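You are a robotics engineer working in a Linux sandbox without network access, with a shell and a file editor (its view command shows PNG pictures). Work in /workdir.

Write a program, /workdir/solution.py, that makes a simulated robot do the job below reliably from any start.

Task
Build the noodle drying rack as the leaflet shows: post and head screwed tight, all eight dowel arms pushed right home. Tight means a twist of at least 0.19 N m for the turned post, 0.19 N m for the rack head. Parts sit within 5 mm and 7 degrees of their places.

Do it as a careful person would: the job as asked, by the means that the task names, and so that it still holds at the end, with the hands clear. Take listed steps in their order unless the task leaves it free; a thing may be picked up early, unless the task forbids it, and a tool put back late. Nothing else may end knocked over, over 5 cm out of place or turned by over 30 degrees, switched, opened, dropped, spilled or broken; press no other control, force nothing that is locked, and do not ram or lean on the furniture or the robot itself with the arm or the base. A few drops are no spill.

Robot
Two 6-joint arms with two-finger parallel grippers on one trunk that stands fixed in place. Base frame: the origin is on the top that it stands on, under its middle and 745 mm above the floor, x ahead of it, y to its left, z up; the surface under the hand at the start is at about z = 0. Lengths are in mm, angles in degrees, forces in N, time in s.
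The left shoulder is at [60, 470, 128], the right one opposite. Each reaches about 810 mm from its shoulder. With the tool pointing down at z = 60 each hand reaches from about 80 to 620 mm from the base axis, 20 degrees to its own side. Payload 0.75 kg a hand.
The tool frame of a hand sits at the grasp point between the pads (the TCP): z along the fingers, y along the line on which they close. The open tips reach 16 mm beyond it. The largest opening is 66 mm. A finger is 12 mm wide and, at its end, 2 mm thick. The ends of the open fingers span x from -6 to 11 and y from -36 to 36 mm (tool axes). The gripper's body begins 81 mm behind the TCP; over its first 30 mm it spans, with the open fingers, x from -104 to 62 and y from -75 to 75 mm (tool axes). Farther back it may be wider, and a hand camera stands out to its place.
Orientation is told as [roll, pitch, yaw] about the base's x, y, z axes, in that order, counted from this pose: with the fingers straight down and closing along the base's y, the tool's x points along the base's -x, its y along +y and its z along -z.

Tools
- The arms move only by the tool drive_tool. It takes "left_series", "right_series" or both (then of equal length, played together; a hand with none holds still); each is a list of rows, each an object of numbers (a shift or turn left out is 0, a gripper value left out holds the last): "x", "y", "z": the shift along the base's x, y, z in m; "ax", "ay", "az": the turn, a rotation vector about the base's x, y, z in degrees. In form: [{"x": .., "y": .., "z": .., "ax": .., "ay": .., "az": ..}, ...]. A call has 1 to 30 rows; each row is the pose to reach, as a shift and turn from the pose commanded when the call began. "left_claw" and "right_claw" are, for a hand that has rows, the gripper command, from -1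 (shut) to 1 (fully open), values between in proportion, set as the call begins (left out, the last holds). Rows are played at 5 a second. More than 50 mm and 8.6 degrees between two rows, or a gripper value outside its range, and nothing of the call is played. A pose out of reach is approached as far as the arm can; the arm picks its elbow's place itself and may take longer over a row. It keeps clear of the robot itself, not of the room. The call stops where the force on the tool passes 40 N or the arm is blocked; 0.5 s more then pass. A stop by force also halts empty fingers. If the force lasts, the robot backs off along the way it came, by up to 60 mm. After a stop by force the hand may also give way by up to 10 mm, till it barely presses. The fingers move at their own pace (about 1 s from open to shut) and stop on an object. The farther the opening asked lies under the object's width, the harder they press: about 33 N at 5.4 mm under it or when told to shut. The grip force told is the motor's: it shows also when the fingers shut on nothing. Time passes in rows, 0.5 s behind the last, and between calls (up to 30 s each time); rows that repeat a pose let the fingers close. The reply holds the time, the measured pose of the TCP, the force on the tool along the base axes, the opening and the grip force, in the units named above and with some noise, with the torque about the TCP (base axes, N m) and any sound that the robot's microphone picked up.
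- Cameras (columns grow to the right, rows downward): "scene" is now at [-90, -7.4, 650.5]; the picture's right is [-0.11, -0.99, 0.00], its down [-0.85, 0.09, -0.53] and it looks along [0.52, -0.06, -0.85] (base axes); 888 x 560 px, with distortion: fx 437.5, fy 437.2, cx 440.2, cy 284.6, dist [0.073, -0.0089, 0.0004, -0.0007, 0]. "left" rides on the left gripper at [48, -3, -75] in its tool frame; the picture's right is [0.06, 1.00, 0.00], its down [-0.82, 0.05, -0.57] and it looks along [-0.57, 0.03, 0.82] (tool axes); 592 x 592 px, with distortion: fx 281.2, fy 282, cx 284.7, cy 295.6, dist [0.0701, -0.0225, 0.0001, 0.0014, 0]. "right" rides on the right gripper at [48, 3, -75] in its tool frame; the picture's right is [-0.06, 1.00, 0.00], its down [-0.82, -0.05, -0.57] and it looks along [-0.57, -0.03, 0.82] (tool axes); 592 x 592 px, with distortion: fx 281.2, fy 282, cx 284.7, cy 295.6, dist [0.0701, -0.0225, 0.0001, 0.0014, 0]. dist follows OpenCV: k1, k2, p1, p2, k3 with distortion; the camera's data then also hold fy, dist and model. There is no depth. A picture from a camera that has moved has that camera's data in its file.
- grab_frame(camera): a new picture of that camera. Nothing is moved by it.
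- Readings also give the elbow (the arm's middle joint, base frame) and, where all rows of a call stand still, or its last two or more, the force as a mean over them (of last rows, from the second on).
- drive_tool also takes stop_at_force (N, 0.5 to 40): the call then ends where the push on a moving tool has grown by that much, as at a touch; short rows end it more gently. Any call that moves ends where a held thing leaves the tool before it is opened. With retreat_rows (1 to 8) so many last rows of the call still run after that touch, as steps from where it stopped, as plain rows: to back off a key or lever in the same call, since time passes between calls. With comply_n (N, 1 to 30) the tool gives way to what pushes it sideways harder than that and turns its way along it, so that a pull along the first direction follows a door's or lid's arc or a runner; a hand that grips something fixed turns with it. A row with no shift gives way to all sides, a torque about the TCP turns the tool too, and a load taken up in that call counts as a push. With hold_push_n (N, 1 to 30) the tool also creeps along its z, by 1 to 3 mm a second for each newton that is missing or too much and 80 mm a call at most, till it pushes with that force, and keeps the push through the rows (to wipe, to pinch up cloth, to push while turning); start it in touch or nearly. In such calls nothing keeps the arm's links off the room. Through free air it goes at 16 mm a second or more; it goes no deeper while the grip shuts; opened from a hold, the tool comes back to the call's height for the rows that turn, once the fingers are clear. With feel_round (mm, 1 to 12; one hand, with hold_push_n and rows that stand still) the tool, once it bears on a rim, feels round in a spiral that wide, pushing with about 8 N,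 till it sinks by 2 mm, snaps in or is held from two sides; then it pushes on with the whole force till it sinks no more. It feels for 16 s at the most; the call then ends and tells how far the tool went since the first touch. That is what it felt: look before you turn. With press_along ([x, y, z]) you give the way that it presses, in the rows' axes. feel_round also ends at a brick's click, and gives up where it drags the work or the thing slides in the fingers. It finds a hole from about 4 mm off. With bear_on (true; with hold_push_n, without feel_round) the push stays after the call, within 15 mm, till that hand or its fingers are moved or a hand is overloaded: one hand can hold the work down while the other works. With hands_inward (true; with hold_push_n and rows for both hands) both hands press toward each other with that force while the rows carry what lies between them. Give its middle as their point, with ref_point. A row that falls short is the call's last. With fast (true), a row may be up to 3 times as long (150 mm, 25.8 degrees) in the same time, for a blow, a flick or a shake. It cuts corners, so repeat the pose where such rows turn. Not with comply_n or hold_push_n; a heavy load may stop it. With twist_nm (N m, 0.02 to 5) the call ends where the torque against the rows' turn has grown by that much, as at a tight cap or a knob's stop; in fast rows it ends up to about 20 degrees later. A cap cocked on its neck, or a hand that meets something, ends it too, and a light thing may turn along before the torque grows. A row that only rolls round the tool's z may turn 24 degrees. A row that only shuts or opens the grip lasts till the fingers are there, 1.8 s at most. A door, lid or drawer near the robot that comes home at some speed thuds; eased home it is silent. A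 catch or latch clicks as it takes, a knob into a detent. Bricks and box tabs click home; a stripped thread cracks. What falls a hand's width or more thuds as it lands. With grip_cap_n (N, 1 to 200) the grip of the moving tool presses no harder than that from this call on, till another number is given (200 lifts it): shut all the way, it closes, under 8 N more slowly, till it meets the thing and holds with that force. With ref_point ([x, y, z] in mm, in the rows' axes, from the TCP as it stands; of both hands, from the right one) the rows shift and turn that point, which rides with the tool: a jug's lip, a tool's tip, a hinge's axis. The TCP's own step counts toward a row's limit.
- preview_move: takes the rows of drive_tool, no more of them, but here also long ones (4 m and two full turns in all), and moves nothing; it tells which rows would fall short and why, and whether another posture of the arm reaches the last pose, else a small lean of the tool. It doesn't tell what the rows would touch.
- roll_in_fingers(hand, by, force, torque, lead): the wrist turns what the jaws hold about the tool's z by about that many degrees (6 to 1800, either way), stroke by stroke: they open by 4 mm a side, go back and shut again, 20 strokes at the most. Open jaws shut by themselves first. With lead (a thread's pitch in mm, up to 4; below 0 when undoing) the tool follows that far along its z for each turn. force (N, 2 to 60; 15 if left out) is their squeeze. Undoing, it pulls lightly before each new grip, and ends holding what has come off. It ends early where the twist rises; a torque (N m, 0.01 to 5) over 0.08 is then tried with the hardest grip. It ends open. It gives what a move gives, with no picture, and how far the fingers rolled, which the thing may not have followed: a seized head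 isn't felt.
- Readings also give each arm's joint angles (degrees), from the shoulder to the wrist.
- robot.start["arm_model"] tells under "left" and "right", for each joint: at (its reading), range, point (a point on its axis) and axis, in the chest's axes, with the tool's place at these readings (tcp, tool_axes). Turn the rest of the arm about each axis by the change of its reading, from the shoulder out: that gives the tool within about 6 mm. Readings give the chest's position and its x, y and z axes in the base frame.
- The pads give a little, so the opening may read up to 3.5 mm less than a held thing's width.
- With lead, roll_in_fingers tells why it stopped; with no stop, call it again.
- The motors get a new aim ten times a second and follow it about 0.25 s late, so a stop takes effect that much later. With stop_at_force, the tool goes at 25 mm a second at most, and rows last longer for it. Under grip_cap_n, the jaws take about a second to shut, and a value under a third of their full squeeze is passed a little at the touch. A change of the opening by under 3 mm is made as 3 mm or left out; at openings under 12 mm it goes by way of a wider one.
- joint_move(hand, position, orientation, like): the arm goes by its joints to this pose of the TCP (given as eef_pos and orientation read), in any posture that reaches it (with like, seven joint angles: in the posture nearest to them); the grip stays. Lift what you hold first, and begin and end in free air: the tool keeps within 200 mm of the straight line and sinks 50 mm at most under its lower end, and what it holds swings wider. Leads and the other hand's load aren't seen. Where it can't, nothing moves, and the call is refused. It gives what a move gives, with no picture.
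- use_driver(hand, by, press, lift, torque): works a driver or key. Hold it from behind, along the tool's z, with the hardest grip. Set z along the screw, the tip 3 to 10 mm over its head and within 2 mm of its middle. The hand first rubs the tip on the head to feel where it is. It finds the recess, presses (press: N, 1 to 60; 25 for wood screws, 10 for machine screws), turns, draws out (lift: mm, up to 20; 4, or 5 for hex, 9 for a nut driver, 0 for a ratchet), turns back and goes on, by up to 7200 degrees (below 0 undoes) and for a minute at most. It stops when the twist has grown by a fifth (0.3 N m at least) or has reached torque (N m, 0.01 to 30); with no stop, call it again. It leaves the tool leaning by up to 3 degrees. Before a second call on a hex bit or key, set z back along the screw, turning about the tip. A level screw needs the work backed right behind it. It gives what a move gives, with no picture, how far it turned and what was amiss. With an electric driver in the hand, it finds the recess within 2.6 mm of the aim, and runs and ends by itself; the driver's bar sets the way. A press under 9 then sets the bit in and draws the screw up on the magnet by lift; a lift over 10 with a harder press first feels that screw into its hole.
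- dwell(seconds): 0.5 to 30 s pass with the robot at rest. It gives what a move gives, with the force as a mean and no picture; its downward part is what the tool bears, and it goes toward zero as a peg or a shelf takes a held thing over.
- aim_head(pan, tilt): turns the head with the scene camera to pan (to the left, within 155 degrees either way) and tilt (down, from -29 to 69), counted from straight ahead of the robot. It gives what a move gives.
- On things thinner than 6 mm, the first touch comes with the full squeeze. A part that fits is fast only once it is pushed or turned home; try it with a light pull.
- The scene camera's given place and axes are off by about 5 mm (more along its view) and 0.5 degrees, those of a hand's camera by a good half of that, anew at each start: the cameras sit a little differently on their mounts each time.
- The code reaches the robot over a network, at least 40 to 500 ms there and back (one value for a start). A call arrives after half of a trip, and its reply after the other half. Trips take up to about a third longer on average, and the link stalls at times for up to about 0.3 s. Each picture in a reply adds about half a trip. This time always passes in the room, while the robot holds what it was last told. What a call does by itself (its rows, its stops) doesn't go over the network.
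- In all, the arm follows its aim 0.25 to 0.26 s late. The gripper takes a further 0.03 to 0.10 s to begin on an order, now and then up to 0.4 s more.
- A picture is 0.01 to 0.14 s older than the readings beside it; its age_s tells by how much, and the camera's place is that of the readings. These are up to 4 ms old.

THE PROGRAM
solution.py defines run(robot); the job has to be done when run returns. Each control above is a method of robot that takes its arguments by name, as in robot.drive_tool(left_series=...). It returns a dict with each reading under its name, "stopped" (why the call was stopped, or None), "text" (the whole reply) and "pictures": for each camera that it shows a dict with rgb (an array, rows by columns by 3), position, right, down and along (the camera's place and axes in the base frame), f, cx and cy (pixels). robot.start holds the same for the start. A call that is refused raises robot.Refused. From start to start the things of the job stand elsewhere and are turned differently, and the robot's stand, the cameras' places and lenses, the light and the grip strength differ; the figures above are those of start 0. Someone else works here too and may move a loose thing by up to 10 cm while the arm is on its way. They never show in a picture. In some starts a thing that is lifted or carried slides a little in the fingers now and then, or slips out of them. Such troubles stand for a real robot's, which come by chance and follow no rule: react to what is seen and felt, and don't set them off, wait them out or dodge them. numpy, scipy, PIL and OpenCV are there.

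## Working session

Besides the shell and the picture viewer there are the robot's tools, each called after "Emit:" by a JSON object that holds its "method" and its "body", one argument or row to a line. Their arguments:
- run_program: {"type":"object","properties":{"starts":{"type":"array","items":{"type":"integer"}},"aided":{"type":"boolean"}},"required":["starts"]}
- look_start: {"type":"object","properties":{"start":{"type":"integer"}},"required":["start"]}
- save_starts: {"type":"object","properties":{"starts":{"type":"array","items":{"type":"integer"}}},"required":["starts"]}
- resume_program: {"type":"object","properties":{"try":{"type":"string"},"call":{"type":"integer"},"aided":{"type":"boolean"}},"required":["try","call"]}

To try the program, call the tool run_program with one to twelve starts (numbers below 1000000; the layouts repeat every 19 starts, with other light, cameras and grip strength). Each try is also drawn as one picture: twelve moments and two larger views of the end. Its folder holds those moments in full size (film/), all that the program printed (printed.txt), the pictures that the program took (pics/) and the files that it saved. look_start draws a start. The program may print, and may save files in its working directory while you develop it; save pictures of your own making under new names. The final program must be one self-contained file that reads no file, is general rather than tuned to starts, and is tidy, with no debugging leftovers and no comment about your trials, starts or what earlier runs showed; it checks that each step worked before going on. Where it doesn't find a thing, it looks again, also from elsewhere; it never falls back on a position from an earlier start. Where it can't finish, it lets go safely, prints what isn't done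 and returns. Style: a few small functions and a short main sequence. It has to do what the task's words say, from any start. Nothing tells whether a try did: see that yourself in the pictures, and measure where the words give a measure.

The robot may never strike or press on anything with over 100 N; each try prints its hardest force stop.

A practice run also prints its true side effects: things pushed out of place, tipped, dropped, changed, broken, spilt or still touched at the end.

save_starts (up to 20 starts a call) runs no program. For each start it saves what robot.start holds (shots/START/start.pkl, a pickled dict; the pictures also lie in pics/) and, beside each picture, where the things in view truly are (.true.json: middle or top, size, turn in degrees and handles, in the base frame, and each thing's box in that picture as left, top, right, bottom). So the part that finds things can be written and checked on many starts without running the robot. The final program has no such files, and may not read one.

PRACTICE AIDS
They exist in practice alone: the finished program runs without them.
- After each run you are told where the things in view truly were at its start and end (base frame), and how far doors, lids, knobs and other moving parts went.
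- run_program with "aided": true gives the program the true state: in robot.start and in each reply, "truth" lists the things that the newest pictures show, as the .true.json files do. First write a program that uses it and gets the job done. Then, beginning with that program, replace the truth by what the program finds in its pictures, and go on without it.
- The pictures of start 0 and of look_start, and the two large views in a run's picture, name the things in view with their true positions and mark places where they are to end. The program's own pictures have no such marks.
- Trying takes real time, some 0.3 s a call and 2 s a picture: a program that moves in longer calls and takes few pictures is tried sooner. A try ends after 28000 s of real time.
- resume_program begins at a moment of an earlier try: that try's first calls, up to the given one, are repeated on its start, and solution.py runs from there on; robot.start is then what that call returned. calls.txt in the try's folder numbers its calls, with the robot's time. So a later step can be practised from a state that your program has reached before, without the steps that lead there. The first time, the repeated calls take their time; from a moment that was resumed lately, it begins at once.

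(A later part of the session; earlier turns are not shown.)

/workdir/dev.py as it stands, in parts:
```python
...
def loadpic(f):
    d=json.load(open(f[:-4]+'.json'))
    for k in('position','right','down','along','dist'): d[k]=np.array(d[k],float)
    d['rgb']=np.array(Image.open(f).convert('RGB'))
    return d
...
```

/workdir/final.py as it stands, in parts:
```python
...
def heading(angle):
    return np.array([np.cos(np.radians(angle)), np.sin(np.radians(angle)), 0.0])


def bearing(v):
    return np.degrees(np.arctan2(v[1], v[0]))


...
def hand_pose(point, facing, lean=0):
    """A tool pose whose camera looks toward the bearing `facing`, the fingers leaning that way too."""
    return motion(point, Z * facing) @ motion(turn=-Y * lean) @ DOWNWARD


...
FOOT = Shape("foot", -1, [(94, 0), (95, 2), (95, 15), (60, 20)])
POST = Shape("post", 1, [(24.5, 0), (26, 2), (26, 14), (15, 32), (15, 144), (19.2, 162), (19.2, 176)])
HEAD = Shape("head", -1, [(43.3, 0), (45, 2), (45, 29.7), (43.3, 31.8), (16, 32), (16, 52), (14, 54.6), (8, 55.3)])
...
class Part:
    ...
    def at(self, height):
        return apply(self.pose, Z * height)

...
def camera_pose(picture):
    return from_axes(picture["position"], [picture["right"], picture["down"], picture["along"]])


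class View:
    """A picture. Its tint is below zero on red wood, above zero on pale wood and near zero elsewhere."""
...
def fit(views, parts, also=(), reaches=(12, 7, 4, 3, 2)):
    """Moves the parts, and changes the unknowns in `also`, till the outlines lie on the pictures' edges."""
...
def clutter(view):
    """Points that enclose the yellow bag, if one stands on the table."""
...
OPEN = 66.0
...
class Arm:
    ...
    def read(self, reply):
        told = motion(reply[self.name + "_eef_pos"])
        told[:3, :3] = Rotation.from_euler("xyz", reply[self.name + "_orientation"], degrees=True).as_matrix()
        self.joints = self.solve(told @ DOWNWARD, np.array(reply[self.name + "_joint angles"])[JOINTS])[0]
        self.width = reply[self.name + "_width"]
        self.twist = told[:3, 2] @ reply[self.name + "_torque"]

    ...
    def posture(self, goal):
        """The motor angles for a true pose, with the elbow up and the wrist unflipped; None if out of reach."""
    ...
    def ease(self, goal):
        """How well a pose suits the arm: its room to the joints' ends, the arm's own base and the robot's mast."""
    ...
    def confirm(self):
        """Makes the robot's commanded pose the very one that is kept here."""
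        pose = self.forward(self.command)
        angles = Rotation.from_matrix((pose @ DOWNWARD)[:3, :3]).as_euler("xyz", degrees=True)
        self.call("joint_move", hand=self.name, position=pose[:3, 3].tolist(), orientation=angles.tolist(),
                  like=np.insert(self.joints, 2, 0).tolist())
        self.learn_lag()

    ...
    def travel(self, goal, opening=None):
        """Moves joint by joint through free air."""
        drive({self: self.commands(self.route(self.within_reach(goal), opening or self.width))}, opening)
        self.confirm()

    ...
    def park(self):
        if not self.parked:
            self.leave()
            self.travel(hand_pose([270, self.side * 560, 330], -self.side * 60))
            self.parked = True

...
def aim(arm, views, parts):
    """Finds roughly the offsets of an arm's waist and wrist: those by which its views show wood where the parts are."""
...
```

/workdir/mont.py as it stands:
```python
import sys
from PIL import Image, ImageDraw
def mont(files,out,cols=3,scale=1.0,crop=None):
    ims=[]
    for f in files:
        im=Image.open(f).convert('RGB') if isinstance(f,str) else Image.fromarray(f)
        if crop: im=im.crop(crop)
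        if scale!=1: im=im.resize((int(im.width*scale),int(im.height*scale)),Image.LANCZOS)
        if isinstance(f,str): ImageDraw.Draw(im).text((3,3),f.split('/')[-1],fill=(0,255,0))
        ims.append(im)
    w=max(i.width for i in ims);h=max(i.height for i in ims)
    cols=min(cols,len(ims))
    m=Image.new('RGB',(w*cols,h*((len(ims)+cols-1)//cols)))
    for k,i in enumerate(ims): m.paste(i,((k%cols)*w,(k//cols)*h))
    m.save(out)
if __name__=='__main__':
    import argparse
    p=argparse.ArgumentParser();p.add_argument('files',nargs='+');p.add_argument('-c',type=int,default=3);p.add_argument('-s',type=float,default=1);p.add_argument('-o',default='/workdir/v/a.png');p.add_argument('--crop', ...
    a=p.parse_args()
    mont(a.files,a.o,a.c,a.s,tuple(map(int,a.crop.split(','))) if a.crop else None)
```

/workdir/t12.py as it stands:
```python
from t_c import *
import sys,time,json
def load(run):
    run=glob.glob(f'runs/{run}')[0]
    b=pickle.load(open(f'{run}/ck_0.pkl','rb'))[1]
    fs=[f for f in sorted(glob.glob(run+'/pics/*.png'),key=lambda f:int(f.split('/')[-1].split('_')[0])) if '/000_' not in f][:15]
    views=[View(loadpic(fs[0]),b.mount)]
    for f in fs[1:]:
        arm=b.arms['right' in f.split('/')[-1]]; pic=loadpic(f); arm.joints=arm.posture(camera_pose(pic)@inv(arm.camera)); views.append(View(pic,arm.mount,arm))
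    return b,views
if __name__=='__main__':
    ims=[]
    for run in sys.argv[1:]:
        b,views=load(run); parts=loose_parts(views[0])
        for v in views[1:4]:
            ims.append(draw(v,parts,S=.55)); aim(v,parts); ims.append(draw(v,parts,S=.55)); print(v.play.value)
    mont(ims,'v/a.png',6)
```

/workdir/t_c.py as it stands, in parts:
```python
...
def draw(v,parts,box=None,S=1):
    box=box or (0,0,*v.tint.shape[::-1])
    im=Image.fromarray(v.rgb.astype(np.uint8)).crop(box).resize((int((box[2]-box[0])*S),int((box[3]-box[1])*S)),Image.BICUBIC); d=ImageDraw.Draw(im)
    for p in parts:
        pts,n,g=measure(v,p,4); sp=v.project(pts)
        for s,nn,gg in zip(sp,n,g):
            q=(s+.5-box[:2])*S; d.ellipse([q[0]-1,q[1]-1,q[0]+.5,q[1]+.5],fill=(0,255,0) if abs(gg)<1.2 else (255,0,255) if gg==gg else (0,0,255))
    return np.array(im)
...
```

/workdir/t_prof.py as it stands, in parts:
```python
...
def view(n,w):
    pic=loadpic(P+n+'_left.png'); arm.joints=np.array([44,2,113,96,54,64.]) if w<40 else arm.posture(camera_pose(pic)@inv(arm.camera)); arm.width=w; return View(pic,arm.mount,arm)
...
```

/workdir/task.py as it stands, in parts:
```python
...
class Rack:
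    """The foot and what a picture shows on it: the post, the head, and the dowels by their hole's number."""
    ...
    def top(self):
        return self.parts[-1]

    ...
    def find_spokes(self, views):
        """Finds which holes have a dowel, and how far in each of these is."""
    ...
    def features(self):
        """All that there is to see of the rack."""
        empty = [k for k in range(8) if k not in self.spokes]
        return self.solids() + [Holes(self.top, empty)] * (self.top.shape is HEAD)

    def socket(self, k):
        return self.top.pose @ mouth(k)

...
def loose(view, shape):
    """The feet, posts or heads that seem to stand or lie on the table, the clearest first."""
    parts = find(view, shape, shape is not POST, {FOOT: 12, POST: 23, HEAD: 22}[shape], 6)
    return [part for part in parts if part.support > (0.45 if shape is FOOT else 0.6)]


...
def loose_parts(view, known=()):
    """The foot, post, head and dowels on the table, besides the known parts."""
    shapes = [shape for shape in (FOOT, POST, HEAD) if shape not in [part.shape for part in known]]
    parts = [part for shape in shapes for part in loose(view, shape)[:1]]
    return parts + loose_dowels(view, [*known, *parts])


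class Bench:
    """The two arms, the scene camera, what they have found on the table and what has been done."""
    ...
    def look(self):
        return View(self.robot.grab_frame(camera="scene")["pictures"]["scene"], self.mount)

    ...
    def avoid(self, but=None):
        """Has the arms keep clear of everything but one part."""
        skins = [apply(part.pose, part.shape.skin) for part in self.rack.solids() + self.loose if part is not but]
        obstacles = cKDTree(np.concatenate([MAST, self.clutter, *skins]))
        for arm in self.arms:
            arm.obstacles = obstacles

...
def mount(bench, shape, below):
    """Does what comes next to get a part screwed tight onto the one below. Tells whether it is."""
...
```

View /workdir/v/a.png

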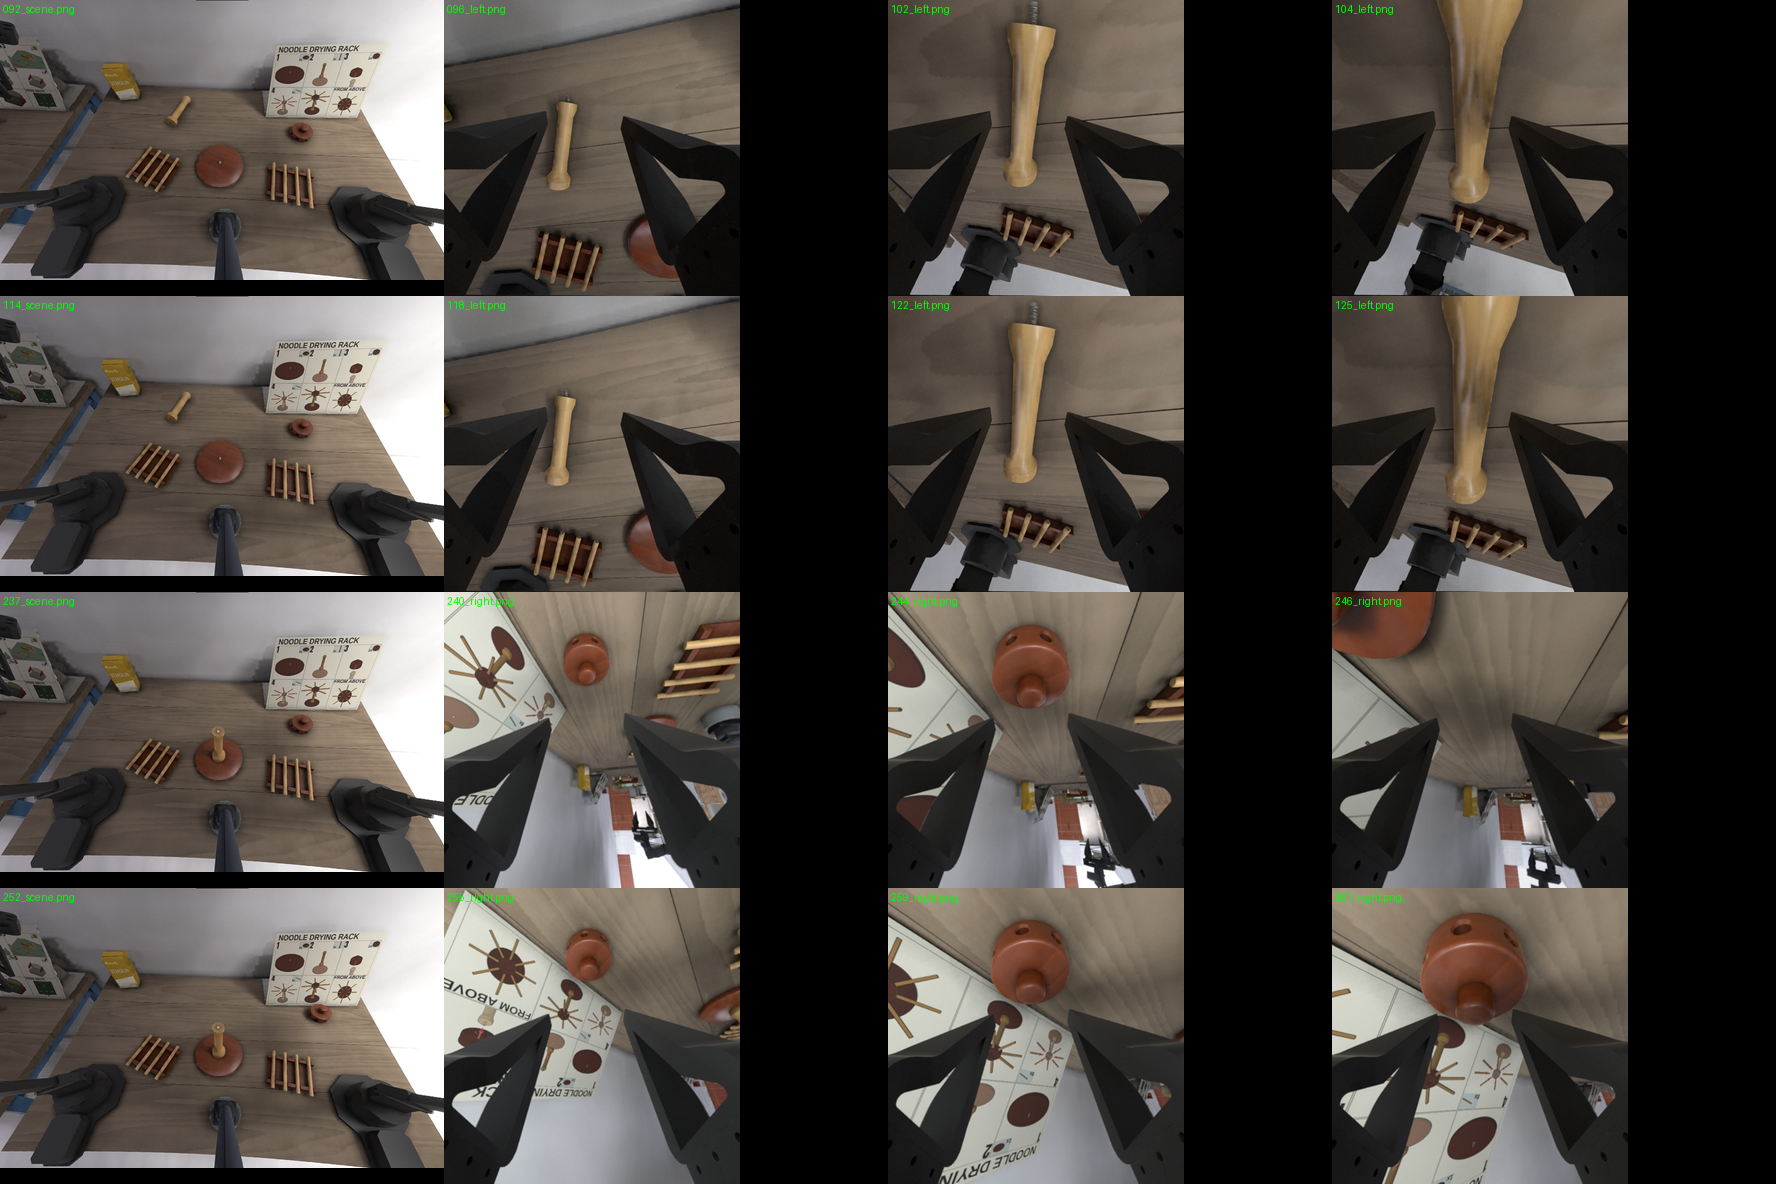

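```bash
cd /workdir && awk '{d=$2-p; p=$2; if (d>14) print $0, "gap", d}' runs/039_start106/calls.txt; ls runs/039_start106/pics/*.png | sed 's/.*\///' | sort -n | sed -n 28,110p | tr '\n' ' '; echo; cat runs/039_start106/pics/*_scene.json | head -c 600
```

```text
128_left.png 130_scene.png 131_left.png 139_scene.png 140_left.png 148_scene.png 152_right.png 210_scene.png 211_scene.png 214_right.png 218_right.png 220_right.png 234_scene.png 237_right.png 241_right.png 243_right.png 256_scene.png 257_right.png 259_scene.png 260_right.png 268_scene.png 269_right.png 275_scene.png 279_right.png 338_scene.png 339_scene.png 342_left.png 347_right.png 353_left.png 357_left.png 359_left.png 370_scene.png 371_left.png 373_scene.png 374_left.png 384_scene.png 385_left.png 390_right.png 394_right.png 396_right.png 408_scene.png 409_right.png 412_scene.png 413_right.png 422_scene.png 423_right.png 440_scene.png 443_left.png 448_right.png 454_left.png 456_left.png 465_right.png 467_right.png 487_scene.png 490_left.png 495_right.png 501_left.png 503_left.png 514_right.png 516_right.png 535_scene.png 538_left.png 543_right.png 549_left.png 551_left.png 561_right.png 563_right.png 584_scene.png 587_left.png 592_right.png 598_right.png 614_scene.png 617_left.png 622_right.png 627_left.png 631_left.png 633_left.png 645_scene.png 646_left.png 648_scene.png 649_left.png 659_scene.png 660_left.png 
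{"position": [-81.4, -1.7, 660.5], "right": [-0.0224, -0.9998, 0.0], "down": [-0.7735, 0.0173, -0.6336], "along": [0.6334, -0.0142, -0.7737], "f": 351.3, "cx": 440.2, "cy": 284.6, "fy": 351.1, "dist": [0.073, -0.0089, 0.0004, -0.0007, 0], "model": "radial", "age_s": 0.041}{"position": [-81.4, -1.7, 660.5], "right": [-0.0219, -0.9998, 0.0], "down": [-0.7735, 0.017, -0.6336], "along": [0.6335, -0.0139, -0.7737], "f": 351.3, "cx": 440.2, "cy": 284.6, "fy": 351.1, "dist": [0.073, -0.0089, 0.0004, -0.0007, 0], "model": "radial", "age_s": 0.021}{"position": [-81.4, -1.7, 660.5], "right": [-0.0219, -
```

```bash
cd /workdir && p=runs/039_start106/pics && python mont.py $p/211_scene.png $p/220_right.png $p/234_scene.png $p/243_right.png $p/440_scene.png $p/443_left.png $p/448_right.png $p/456_left.png  $p/584_scene.png $p/587_left.png $p/592_right.png $p/563_right.png -c 4 -s 0.55; cat t13.py; cat dev.py | head -30; cat t_c.py
```

```text
from t12 import *
rng=np.random.default_rng(int(os.environ.get('SEED',0)))
for run in sys.argv[1:]:
    t0=time.time(); b,views=load(run); parts=loose_parts(views[0]); out=[]
    for n,arm in enumerate(b.arms):
        own=views[1+7*n:8+7*n]
        extra=rng.normal(size=6)*[1,.3,.3,3,3,2]*float(os.environ.get('P',0))
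        for v in own: v.joints=v.joints-extra
        aim(arm,own,parts); a=arm.offsets.value.copy()
        vs=views[:8+7*n]; fit(vs,parts,[u for view in vs for u in view.unknowns],reaches=(16,10,7,5)); out+=[a,arm.offsets.value]
    fit(views,parts,[u for view in views for u in view.unknowns],reaches=(6,4,3,2,2))
    gaps=[np.concatenate([measure(view,part,3)[2] for part in parts]) for view in views]
    bo=[(np.abs(gap)<1.2).sum()/max(len(gap),1) for gap in gaps]
    print(run,*out,'min %.2f'%min(bo),'play %.1f'%max(norm(v.play.value[:3]) for v in views[1:]),'%.0fs'%(time.time()-t0),flush=True)
import numpy as np, json, cv2, pickle, glob, os
from PIL import Image
from scipy.spatial.transform import Rotation as Rot
def loadpic(f):
    d=json.load(open(f[:-4]+'.json'))
    for k in('position','right','down','along','dist'): d[k]=np.array(d[k],float)
    d['rgb']=np.array(Image.open(f).convert('RGB'))
    return d
def camT(d):
    R=np.c_[d['right'],d['down'],d['along']]
    u,_,v=np.linalg.svd(R); return np.array(d['position'],float),u@v
def proj(d,P,pose=None):
    p,R=pose or camT(d)
    c=(np.atleast_2d(P)-p)@R
    x=c[:,0]/c[:,2];y=c[:,1]/c[:,2];r2=x*x+y*y
    k1,k2,p1,p2,k3=d['dist']
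    g=1+k1*r2+k2*r2*r2+k3*r2**3
    return np.c_[(x*g+2*p1*x*y+p2*(r2+2*x*x))*d['f']+d['cx'],(y*g+p1*(r2+2*y*y)+2*p2*x*y)*d['fy']+d['cy']]
def rays(d,uv,pose=None):
    p,R=pose or camT(d)
    K=np.array([[d['f'],0,d['cx']],[0,d['fy'],d['cy']],[0,0,1]])
    n=cv2.undistortPointsIter(np.array(uv,float).reshape(-1,1,2),K,d['dist'],None,None,(3,30,1e-8)).reshape(-1,2)
    return np.c_[n,np.ones(len(n))]@R.T
def onplane(d,uv,z,pose=None):
    p,R=pose or camT(d); r=rays(d,uv,pose)
    return p+r*((z-p[2])/r[:,2])[:,None]
def circle(c,r,n=90):
    t=np.linspace(0,2*np.pi,n); return np.array(c)+r*np.c_[np.cos(t),np.sin(t),0*t]
import os,sys; os.environ['OMP_NUM_THREADS']='1'
from task import *
from t_lay import things
from dev import loadpic
import pickle,glob
from PIL import Image, ImageDraw
from mont import mont
def draw(v,parts,box=None,S=1):
    box=box or (0,0,*v.tint.shape[::-1])
    im=Image.fromarray(v.rgb.astype(np.uint8)).crop(box).resize((int((box[2]-box[0])*S),int((box[3]-box[1])*S)),Image.BICUBIC); d=ImageDraw.Draw(im)
    for p in parts:
        pts,n,g=measure(v,p,4); sp=v.project(pts)
        for s,nn,gg in zip(sp,n,g):
            q=(s+.5-box[:2])*S; d.ellipse([q[0]-1,q[1]-1,q[0]+.5,q[1]+.5],fill=(0,255,0) if abs(gg)<1.2 else (255,0,255) if gg==gg else (0,0,255))
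    return np.array(im)
if __name__=='__main__':
    class Rb: start=pickle.load(open(f'/workdir/shots/0/start.pkl','rb'))
    b=Bench(Rb); fs=sorted(glob.glob('runs/025_start0/pics/*.png'))[3:14]
    views=[View(loadpic(fs[0]),b.mount)]; parts=loose_parts(views[0]); print([(p.shape.name,p.middle.round().tolist(),round(p.support,2)) for p in parts])
    for f in fs[1:]:
        arm=b.arms['right' in f]; pic=loadpic(f); arm.joints=arm.posture(camera_pose(pic)@inv(arm.camera)); views.append(View(pic,arm.mount,arm)); aim(views[-1],parts)
        fit(views,parts,[u for view in views for u in view.unknowns],reaches=(16,10,5)); print(arm.offsets.value,views[-1].play.value,views[-1].joints)
    fit(views,parts,[u for view in views for u in view.unknowns],reaches=(6,4,3,2,2))
    print([a.offsets.value for a in b.arms],[a.mount.value for a in b.arms],b.mount.value,[p.middle for p in parts])
    mont([draw(v,parts) for v in views[1:7]],'v/a.png',3)
```

View /workdir/v/a.png

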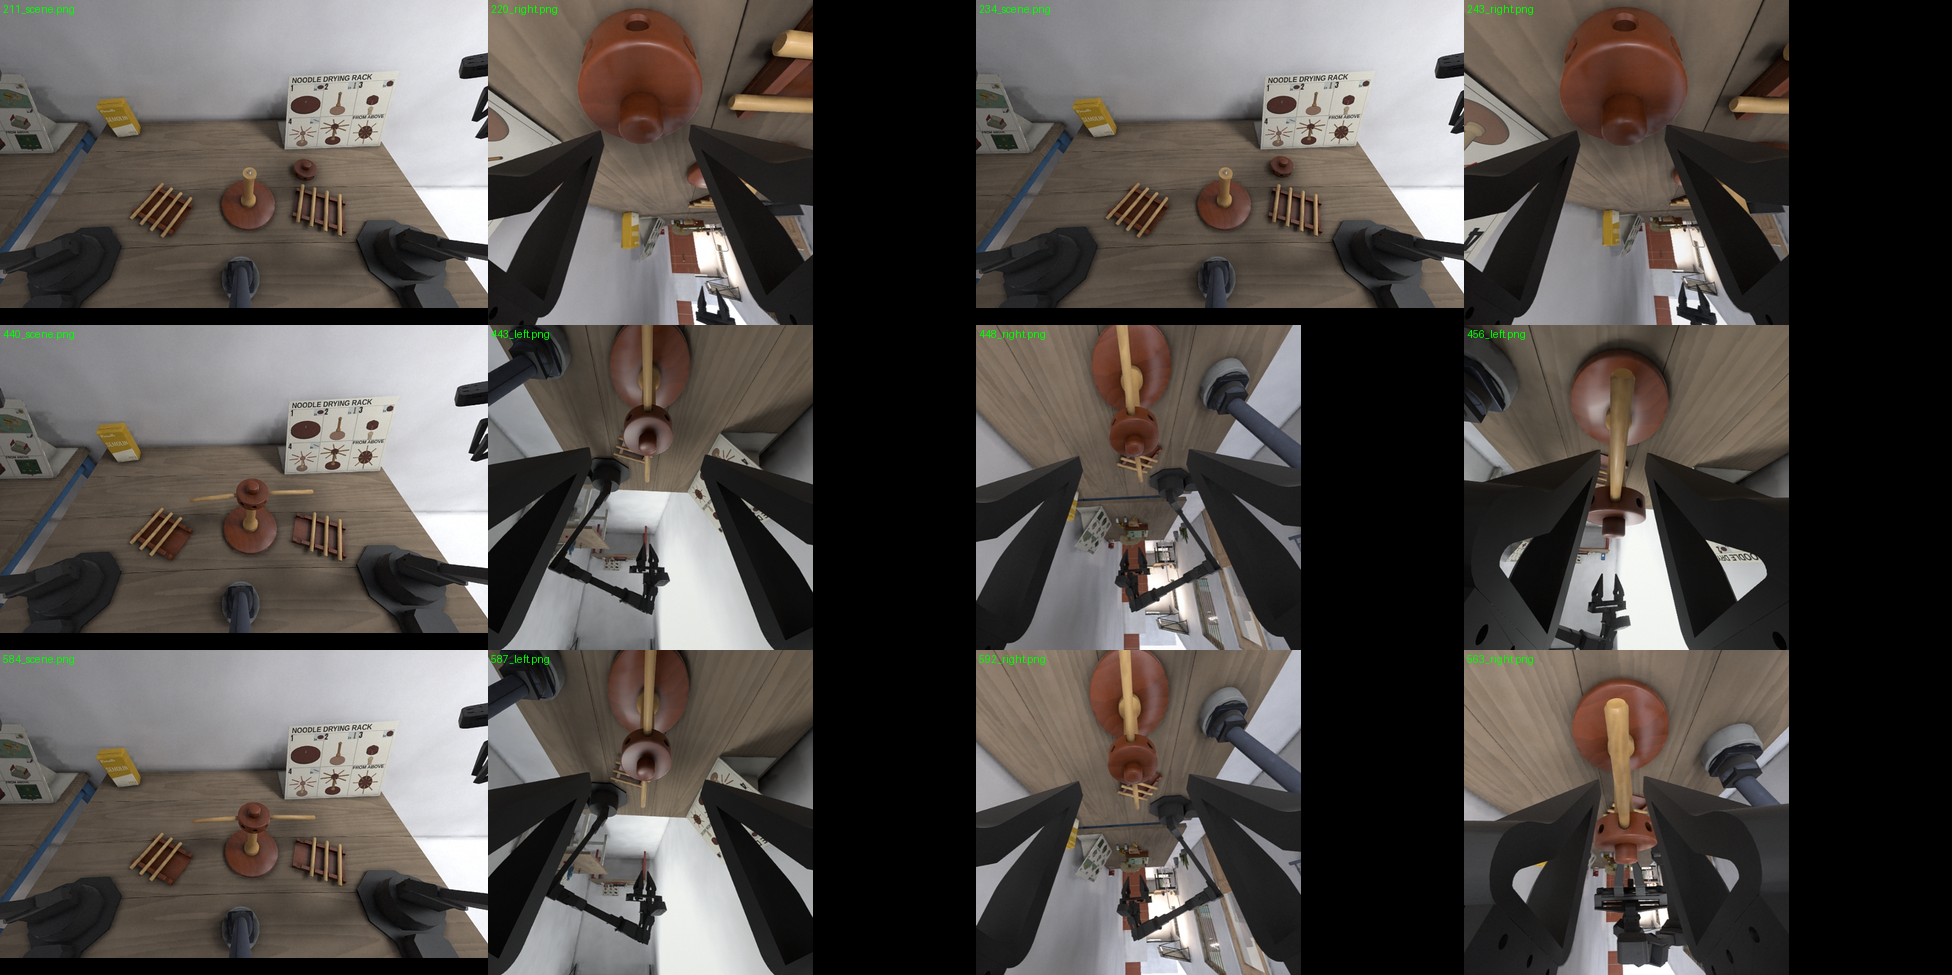

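```bash
cd /workdir && cat t12.py
```

```text
from t_c import *
import sys,time,json
def load(run):
    run=glob.glob(f'runs/{run}')[0]
    b=pickle.load(open(f'{run}/ck_0.pkl','rb'))[1]
    fs=[f for f in sorted(glob.glob(run+'/pics/*.png'),key=lambda f:int(f.split('/')[-1].split('_')[0])) if '/000_' not in f][:15]
    views=[View(loadpic(fs[0]),b.mount)]
    for f in fs[1:]:
        arm=b.arms['right' in f.split('/')[-1]]; pic=loadpic(f); arm.joints=arm.posture(camera_pose(pic)@inv(arm.camera)); views.append(View(pic,arm.mount,arm))
    return b,views
if __name__=='__main__':
    ims=[]
    for run in sys.argv[1:]:
        b,views=load(run); parts=loose_parts(views[0])
        for v in views[1:4]:
            ims.append(draw(v,parts,S=.55)); aim(v,parts); ims.append(draw(v,parts,S=.55)); print(v.play.value)
    mont(ims,'v/a.png',6)
```

Emit:
{"method": "save_starts", "body": {
  "starts": [100,101,102,104,106,107]
}}

```text
shots/100: start.pkl, pics/000_scene.true.json, pics/000_right.true.json, pics/000_left.true.json
shots/101: start.pkl, pics/000_scene.true.json, pics/000_right.true.json, pics/000_left.true.json
shots/102: start.pkl, pics/000_scene.true.json, pics/000_right.true.json, pics/000_left.true.json
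shots/104: start.pkl, pics/000_scene.true.json, pics/000_right.true.json, pics/000_left.true.json
shots/106: start.pkl, pics/000_scene.true.json, pics/000_right.true.json, pics/000_left.true.json
shots/107: start.pkl, pics/000_scene.true.json, pics/000_right.true.json, pics/000_left.true.json
```

```bash
cd /workdir && cat > t23.py <<'E'
"""offline replay of calibration and inspections of any run: t23.py RUNDIR"""
from t_c import *
import sys,re,task
def pics(run): return [f for f in sorted(glob.glob(run+'/pics/*.png'),key=lambda f:int(f.split('/')[-1].split('_')[0])) if '/000_' not in f]
def view_of(b,f):
    if 'scene' in f.split('/')[-1]: return View(loadpic(f),b.mount)
    arm=b.arms['right' in f.split('/')[-1]]; pic=loadpic(f); j=arm.posture(camera_pose(pic)@inv(arm.camera))
    if j is not None: arm.joints=j
    return View(pic,arm.mount,arm)
def bench_of(run):
    ck=f'v/cal_{run.split("/")[-1]}.pkl'
    class Rb: start=pickle.load(open(f'/workdir/shots/{run.split("start")[-1]}/start.pkl','rb'))
    b=Bench(Rb); U=[b.mount]+[u for a in b.arms for u in a.unknowns]
    if os.path.exists(ck):
        for u,v in zip(U,pickle.load(open(ck,'rb'))): u.value[:]=v
        return b
    views=[view_of(b,f) for f in pics(run)[:15]]; parts=loose_parts(views[0])
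    for n,arm in enumerate(b.arms):
        aim(arm,views[1+7*n:8+7*n],parts); vs=views[:8+7*n]; fit(vs,parts,[u for view in vs for u in view.unknowns],reaches=(16,10,7,5))
    fit(views,parts,[u for view in views for u in view.unknowns],reaches=(6,4,3,2,2))
    pickle.dump([u.value for u in U],open(ck,'wb')); return b
def triples(run):
    fs=pics(run)
    for a,l,r in zip(fs,fs[1:],fs[2:]):
        if a.endswith('scene.png') and l.endswith('left.png') and r.endswith('right.png') and loadpic(l)['position'][2]>400 and loadpic(r)['position'][2]>400: yield a,l,r
def inspect(b,fs):
    views=[view_of(b,f) for f in fs]
    r=Rack(views[0],loose(views[0],FOOT)[0],{POST,HEAD})
    fit(views,r.features(),[v.play for v in views[1:]],reaches=(10,6,4,3)); r.find_spokes(views); return r,views
def report(r):
    g={k:s.offset.value[2] for k,s in r.spokes.items()}; out=[]
    for k in sorted(range(8),key=lambda k:(bearing(r.socket(k)[:3,2])+20)%360)[:4]:
        if k in g or (k+4)%8 in g: a,c=g.get(k,np.inf),g.get((k+4)%8,np.inf); out.append(f'{bearing(r.socket(k)[:3,2]):4.0f}:{a+c:4.1f}({a:4.1f},{c:4.1f})')
    return ' '.join(out)+f'   z {r.top.at(0)[2]:.1f}'
if __name__=='__main__':
    task.dbg=lambda *a:None
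    for run in sys.argv[1:]:
        b=bench_of(run); print(run,b.mount.value.round(1))
        for fs in triples(run):
            r,views=inspect(b,fs)
            if r.spokes: print('  ',fs[0].split('/')[-1][:3],report(r),flush=True)
E
sleep 20; ls shots/107
```

```text
pics
start.pkl
```

```bash
cd /workdir && (python t23.py runs/039_start106 runs/039_start100 runs/039_start102 > v/o1.txt 2>&1 & python t23.py runs/039_start107 runs/039_start101 runs/039_start104 > v/o2.txt 2>&1; wait); cat v/o1.txt v/o2.txt
```

```text
runs/039_start106 [ 0.6  0.4 -2.8 -0.2  0.1  0.1]
   440   94: 4.2( 2.3, 1.9)   z 201.1
   487   93: 4.3( 2.2, 2.1)   z 201.1
   535   91: 4.1( 1.4, 2.7)   z 201.1
   584   91: 3.3( 1.9, 1.4)   z 201.1
   614  132: 2.0( 0.7, 1.3)   z 201.3
   715   88: 3.7( 1.9, 1.8)  133: 3.5( 1.7, 1.7)   z 201.3
   747   -2: 2.6( 1.3, 1.3)  133: 2.6( 1.0, 1.5)   z 201.3
   843   -2: 4.3( 1.9, 2.4)   88: 3.2( 1.4, 1.8)  133: 3.1( 1.0, 2.0)   z 201.4
   872   -1: 2.6( 1.5, 1.2)   44: 2.9( 1.4, 1.5)  134: 2.1( 0.5, 1.6)   z 201.5
   971   -1: 3.3( 1.9, 1.4)   44: 3.7( 1.8, 1.9)   89: 3.0( 1.8, 1.2)  134: 2.9( 1.0, 1.9)   z 201.3
runs/039_start100 [ 0.4 -1.2 -2.8  0.1  0.   0.2]
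   443   90: 1.4( 0.9, 0.4)   z 201.6
   472   45: 0.9( 0.4, 0.4)   z 201.7
   574   46: 1.5( 0.9, 0.6)   91: 1.0( 0.5, 0.5)   z 201.7
   603    1: 1.1( 0.5, 0.5)   46: 1.3( 0.6, 0.7)   z 201.7
   702    1: 1.6( 1.0, 0.6)   46: 1.7( 0.9, 0.8)   91: 1.0( 0.4, 0.6)   z 201.8
   730    0: 1.4( 0.8, 0.6)   45: 1.5( 0.7, 0.8)  135: 1.2( 0.4, 0.8)   z 201.7
   828    0: 1.6( 1.0, 0.7)   45: 1.6( 0.8, 0.8)   90: 1.3( 0.9, 0.4)  135: 1.3( 0.6, 0.8)   z 201.7
runs/039_start102 [-1.2 -1.9  0.4 -0.1 -0.1  0.4]
   457   87: 1.4( 1.0, 0.4)   z 201.6
   490   45: 1.3( 0.9, 0.4)   z 201.7
   605   45: 1.5( 0.8, 0.7)   90: 0.3( 0.3, 0.0)   z 201.7
   634    1: 1.3( 0.9, 0.5)   46: 1.1( 0.6, 0.5)   z 201.7
   707    1: 2.1( 0.7, 1.4)   46: 1.2( 0.6, 0.6)   91: inf( 0.4, inf)   z 201.8
   779    1: 1.2( 0.9, 0.3)   46: 1.2( 0.6, 0.6)   91: 1.8( 1.5, 0.3)   z 201.9
   807    1: 0.4( 0.2, 0.2)   46: 1.4( 1.1, 0.3)  136: 0.9( 0.3, 0.6)   z 201.8
   910    1: 1.0( 0.4, 0.6)   46: 1.8( 1.2, 0.5)   91: 0.4( 0.4, 0.1)  136: 1.2( 0.5, 0.7)   z 201.8
runs/039_start107 [-0.6 -0.9 -9.7  0.3  0.2 -0.1]
   485   91: 0.5(-0.1, 0.7)   z 201.3
   516  124: 0.9( 0.2, 0.8)   z 201.4
   547  133: 0.6( 0.1, 0.6)   z 201.4
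   648   88:-0.2(-0.4, 0.1)  133: 1.2( 0.4, 0.8)   z 201.4
   680   -1: 3.3( 2.0, 1.4)  134: 1.7( 1.0, 0.7)   z 201.5
   783   -2: 3.8( 2.3, 1.5)   88: 0.6( 0.2, 0.4)  133: 2.4( 1.2, 1.2)   z 201.5
   812    0: 2.1( 1.3, 0.8)   45: 3.7( 2.1, 1.7)  135: 1.1( 0.2, 0.8)   z 201.5
   914    1: 2.8( 1.5, 1.3)   46: 4.2( 2.3, 1.9)   91:-0.2(-0.0,-0.2)  136: 1.3( 0.5, 0.9)   z 201.5
   943   -1: 1.6( 1.3, 0.3)   44: 2.5( 1.3, 1.2)   89: 2.6( 0.9, 1.7)  134: 0.6( 0.2, 0.4)   z 201.6
runs/039_start101 [-0.3  0.3  3.1 -0.  -0.  -0.1]
   478   94: 2.1( 1.5, 0.6)   z 201.3
   507  133: 1.1( 0.4, 0.7)   z 201.3
   611   88: 2.3( 1.5, 0.8)  133: 1.6( 0.5, 1.1)   z 201.3
   640    1: 1.4( 0.8, 0.7)  136: 1.1( 0.3, 0.7)   z 201.4
   735    1: 2.0( 1.2, 0.8)   91: 1.5( 0.4, 1.0)  136: 1.4( 0.3, 1.1)   z 201.3
   762   -0: 1.8( 0.7, 1.1)   45: 1.8( 1.0, 0.8)  135: 1.4( 0.5, 0.9)   z 201.5
   859    0: 2.5( 1.3, 1.2)   45: 2.1( 1.1, 1.0)   90: 2.4( 1.5, 0.8)  135: 1.8( 0.6, 1.2)   z 201.4
runs/039_start104 [ 1.6  1.5  0.1 -0.   0.2 -0.2]
   472   91: 0.2( 0.8,-0.6)   z 201.4
   500  129: 1.4( 0.7, 0.7)   z 201.5
   604   85: 1.4( 0.5, 0.9)  130: 2.0( 0.9, 1.1)   z 201.5
   632    1: 2.0( 0.7, 1.3)  136: 1.3( 0.6, 0.7)   z 201.7
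   774   -1: 1.0( 0.5, 0.5)   44: 1.9( 0.8, 1.1)  134: 1.3( 0.6, 0.7)   z 201.8
   795   -1: 0.6( 0.5, 0.1)   44: 1.7( 0.6, 1.1)  134: 1.2( 0.4, 0.8)   z 201.8
   892   -0: 1.8( 0.7, 1.1)   45: 2.3( 1.1, 1.2)   90: 1.7( 0.6, 1.1)  135: 1.7( 0.9, 0.9)   z 201.8
```

```bash
cd /workdir && cat > x4.py <<'E'
from t23 import *
POSES=[(130,400,25,90),(175,390,26,90),(150,400,12,90),(150,400,14,112),(150,400,14,68),(140,360,14,112),(140,360,14,68)]
def go(robot,run):
    task.dbg=lambda *a:None
    os.chdir('/workdir'); b=bench_of(run); b.robot=robot
    r=robot.dwell(seconds=0.5)
    for a in b.arms:
        a.robot=robot; a.read(r); a.command=a.joints
    for a in b.arms: a.confirm(); a.parked=True
    view=b.look(); b.rack=Rack(view,loose(view,FOOT)[0],{POST,HEAD}); b.clutter=clutter(view); b.avoid()
    for a in b.arms:
        for d,z,lean,az in POSES:
            goal=hand_pose(b.rack.foot.at(z)+heading(a.side*az)*d,a.side*az+180,lean)
            print(a.name,d,z,lean,az,round(a.ease(goal)),end='; ')
            a.travel(goal,OPEN); a.look()
        a.park()
E
cat > solution.py <<'E'
import sys; sys.path.insert(0,'/workdir')
import os
def run(robot):
    here=os.getcwd(); os.chdir('/workdir')
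    import x4
    x4.go(robot,'runs/039_start106')
E
sed -i "s#    os.chdir('/workdir'); b=bench_of(run); b.robot=robot#    b=bench_of(run); b.robot=robot; os.chdir(HERE[0])#; s#^POSES=#HERE=[None]\nPOSES=#" x4.py; sed -i "s#    x4.go#    x4.HERE[0]=here; x4.go#" solution.py; cat solution.py
```

```text
import sys; sys.path.insert(0,'/workdir')
import os
def run(robot):
    here=os.getcwd(); os.chdir('/workdir')
    import x4
    x4.HERE[0]=here; x4.go(robot,'runs/039_start106')
```

Emit:
{"method": "resume_program", "body": {
  "try": "039_start106",
  "call": 933
}}

```text
start 106: the program ran to its end; ended at 1750 s after 50 calls; force stops 0; side effects: none; picture: runs/042_start106/film.png
truly, at the start (base frame, mm): noodle rack foot middle [238.0, -7.0, 20.0], turned -163.0 degrees; dowel arm middle [246.0, 326.0, 20.0], turned -28.0 degrees; dowel arm middle [225.0, 288.0, 20.0], turned -28.0 degrees; dowel arm middle [205.0, 250.0, 20.0], turned -28.0 degrees; dowel arm middle [183.0, 210.0, 20.0], turned -28.0 degrees; dowel arm middle [222.0, -216.0, 20.0], turned -19.0 degrees; dowel arm middle [208.0, -257.0, 20.0], turned -19.0 degrees; dowel arm middle [194.0, -297.0, 20.0], turned -19.0 degrees; dowel arm middle [180.0, -338.0, 20.0], turned -19.0 degrees; turned post middle [498.0, 409.0, 23.0], turned 17.0 degrees; rack head middle [365.0, -265.0, 28.0], turned 168.0 degrees; dowel rest middle [201.0, -278.0, 10.0], turned -109.0 degrees; dowel rest middle [215.0, 268.0, 10.0], turned -118.0 degrees; rack leaflet middle [587.0, -414.0, 133.0], turned -89.0 degrees
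truly, at the end (base frame, mm): noodle rack foot middle [233.0, -21.0, 20.0], turned -57.0 degrees; dowel arm middle [234.0, 77.0, 215.0], turned 89.0 degrees; dowel arm middle [163.0, 48.0, 214.0], turned -45.0 degrees; dowel arm middle [134.0, -21.0, 214.0], turned 180.0 degrees; dowel arm middle [164.0, -92.0, 214.0], turned 46.0 degrees; dowel arm middle [303.0, 48.0, 214.0], turned -135.0 degrees; dowel arm middle [332.0, -23.0, 214.0], turned 179.0 degrees; dowel arm middle [302.0, -92.0, 214.0], turned 135.0 degrees; dowel arm middle [232.0, -120.0, 214.0], turned -91.0 degrees; turned post middle [233.0, -21.0, 121.0], turned 158.0 degrees; rack head middle [233.0, -21.0, 229.0], turned -45.0 degrees; rack leaflet middle [587.0, -414.0, 133.0], turned -89.0 degrees; fine semolina bag middle [615.0, 520.0, 85.0], turned -80.0 degrees; dowel rest middle [201.0, -277.0, 10.0], turned -109.0 degrees; dowel rest middle [215.0, 270.0, 10.0], turned -119.0 degrees
left 130 400 25 90 22; left 175 390 26 90 25; left 150 400 12 90 5; left 150 400 14 112 11; left 150 400 14 68 -100; left 140 360 14 112 21; left 140 360 14 68 8; right 130 400 25 90 24; right 175 390 26 90 25; right 150 400 12 90 9; right 150 400 14 112 14; right 150 400 14 68 1; right 140 360 14 112 23; right 140 360 14 68 13;
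```

```bash
cd /workdir && sed -i "s/039_start106/039_start107/" solution.py; cat > t24.py <<'E'
from t23 import *
from x4 import POSES
task.dbg=lambda *a:None
b=bench_of(sys.argv[1]); fs=[f for f in sorted(glob.glob(sys.argv[2]+'/pics/*.png'),key=lambda f:int(f.split('/')[-1].split('_')[0]))][-15:]
n=len(POSES); ims=[]
for i,j in [(0,0),(1,1),(2,2),(3,4),(4,3),(5,6),(6,5)]:
    r,views=inspect(b,(fs[0],fs[1+i],fs[1+n+j])); print(POSES[i],POSES[j],report(r),flush=True)
    if (i,j) in [(0,0),(1,1),(2,2),(5,6)]: ims+=[draw(v,r.features(),S=.8) for v in views[1:]]
mont(ims,'v/a.png',4)
E
python t24.py runs/039_start106 runs/042_start106
```

```text
(130, 400, 25, 90) (130, 400, 25, 90)   -0: 3.3( 2.0, 1.3)   45: 3.6( 1.8, 1.8)   90: 3.5( 2.3, 1.2)  135: 2.8( 0.9, 1.9)   z 201.4
(175, 390, 26, 90) (175, 390, 26, 90)   -0: 2.5( 1.6, 0.9)   45: 3.3( 1.5, 1.7)   90: 1.7( 0.5, 1.2)  135: 2.7( 0.8, 1.9)   z 201.4
(150, 400, 12, 90) (150, 400, 12, 90)   45: 3.5( 1.8, 1.7)   90: 1.9( 0.9, 1.1)  135: 2.8( 1.0, 1.7)   z 201.4
(150, 400, 14, 112) (150, 400, 14, 68)   -0: 2.1( 1.5, 0.6)   45: 2.6( 1.2, 1.4)   90: 1.3( 0.4, 0.9)  135: 1.7( 0.4, 1.3)   z 201.6
(150, 400, 14, 68) (150, 400, 14, 112)   -0: 2.9( 1.6, 1.3)   45: 2.8( 1.4, 1.4)   90: 1.3( 0.4, 0.9)  135: 2.1( 0.8, 1.3)   z 201.3
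(140, 360, 14, 112) (140, 360, 14, 68)   -0: 1.7( 1.4, 0.3)   45: 2.3( 1.1, 1.3)   90: 1.4( 0.6, 0.8)  135: 1.6( 0.3, 1.3)   z 201.6
(140, 360, 14, 68) (140, 360, 14, 112)   -0: 2.8( 1.6, 1.2)   45: 3.0( 1.5, 1.6)   90: 1.6( 0.7, 0.9)  135: 2.0( 0.8, 1.2)   z 201.3
```

Emit:
{"method": "resume_program", "body": {
  "try": "039_start107",
  "call": 911
}}

```text
start 107: the program ran to its end; ended at 1443 s after 50 calls; force stops 0; side effects: none; picture: runs/043_start107/film.png
truly, at the start (base frame, mm): noodle rack foot middle [217.0, 10.0, 20.0], turned 136.0 degrees; dowel arm middle [182.0, 330.0, 20.0], turned -20.0 degrees; dowel arm middle [167.0, 290.0, 20.0], turned -20.0 degrees; dowel arm middle [152.0, 249.0, 20.0], turned -20.0 degrees; dowel arm middle [137.0, 207.0, 20.0], turned -20.0 degrees; dowel arm middle [186.0, -205.0, 20.0], turned -21.0 degrees; dowel arm middle [171.0, -245.0, 20.0], turned -21.0 degrees; dowel arm middle [155.0, -285.0, 20.0], turned -21.0 degrees; dowel arm middle [139.0, -325.0, 20.0], turned -21.0 degrees; turned post middle [415.0, 338.0, 23.0], turned 64.0 degrees; rack head middle [320.0, -270.0, 28.0], turned 180.0 degrees; rack leaflet middle [481.0, -376.0, 133.0], turned -89.0 degrees; dowel rest middle [163.0, -266.0, 10.0], turned -111.0 degrees; dowel rest middle [159.0, 269.0, 10.0], turned -110.0 degrees
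truly, at the end (base frame, mm): noodle rack foot middle [213.0, 18.0, 20.0], turned -87.0 degrees; dowel arm middle [144.0, 89.0, 214.0], turned 134.0 degrees; dowel arm middle [114.0, 20.0, 214.0], turned 179.0 degrees; dowel arm middle [142.0, -51.0, 214.0], turned -135.0 degrees; dowel arm middle [213.0, -82.0, 214.0], turned 91.0 degrees; dowel arm middle [214.0, 118.0, 214.0], turned -90.0 degrees; dowel arm middle [282.0, 89.0, 214.0], turned -134.0 degrees; dowel arm middle [311.0, 18.0, 214.0], turned -179.0 degrees; dowel arm middle [282.0, -51.0, 214.0], turned 135.0 degrees; turned post middle [213.0, 18.0, 121.0], turned -177.0 degrees; rack head middle [213.0, 18.0, 229.0], turned -1.0 degrees; fine semolina bag middle [515.0, 520.0, 85.0], turned -80.0 degrees; rack leaflet middle [481.0, -376.0, 133.0], turned -89.0 degrees
left 130 400 25 90 24; left 175 390 26 90 25; left 150 400 12 90 9; left 150 400 14 112 14; left 150 400 14 68 2; left 140 360 14 112 23; left 140 360 14 68 13; right 130 400 25 90 25; right 175 390 26 90 25; right 150 400 12 90 9; right 150 400 14 112 14; right 150 400 14 68 -100; right 140 360 14 112 23; right 140 360 14 68 13;
```

```bash
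cd /workdir && cp old/solution_039.py solution.py && python t24.py runs/039_start107 runs/043_start107
```

```text
(130, 400, 25, 90) (130, 400, 25, 90)   -1: 1.6( 1.2, 0.4)   44: 2.6( 1.3, 1.3)   89: 2.6( 0.8, 1.7)  134: 0.6( 0.3, 0.3)   z 201.7
(175, 390, 26, 90) (175, 390, 26, 90)   -1: 0.7( 0.9,-0.1)   44: 2.3( 1.0, 1.3)   89: 3.6( 1.7, 2.0)  134: 0.4( 0.1, 0.3)   z 201.7
(150, 400, 12, 90) (150, 400, 12, 90)   -1: inf( inf,-0.3)   44: 2.7( 1.3, 1.4)   89: 3.9( 1.9, 2.1)  134: 0.6( 0.0, 0.5)   z 201.7
(150, 400, 14, 112) (150, 400, 14, 68)   -1: 0.3( 0.2, 0.1)   44: 2.5( 1.5, 1.0)   89: 3.3( 1.5, 1.8)  134:-0.2( 0.1,-0.3)   z 201.8
(150, 400, 14, 68) (150, 400, 14, 112)   -1: 1.3( 0.7, 0.6)   44: 2.3( 0.7, 1.7)   89: 3.5( 1.5, 1.9)  134: 0.4( 0.1, 0.3)   z 201.6
(140, 360, 14, 112) (140, 360, 14, 68)   -1: 0.2( 0.2, 0.1)   44: 2.0( 1.1, 0.9)   89: 3.2( 1.7, 1.6)  134:-0.1( 0.1,-0.2)   z 201.8
(140, 360, 14, 68) (140, 360, 14, 112)   -1: 1.3( 0.8, 0.4)   44: 2.1( 0.8, 1.3)   89: 3.5( 1.6, 1.9)  134: 0.0(-0.1, 0.1)   z 201.6
```

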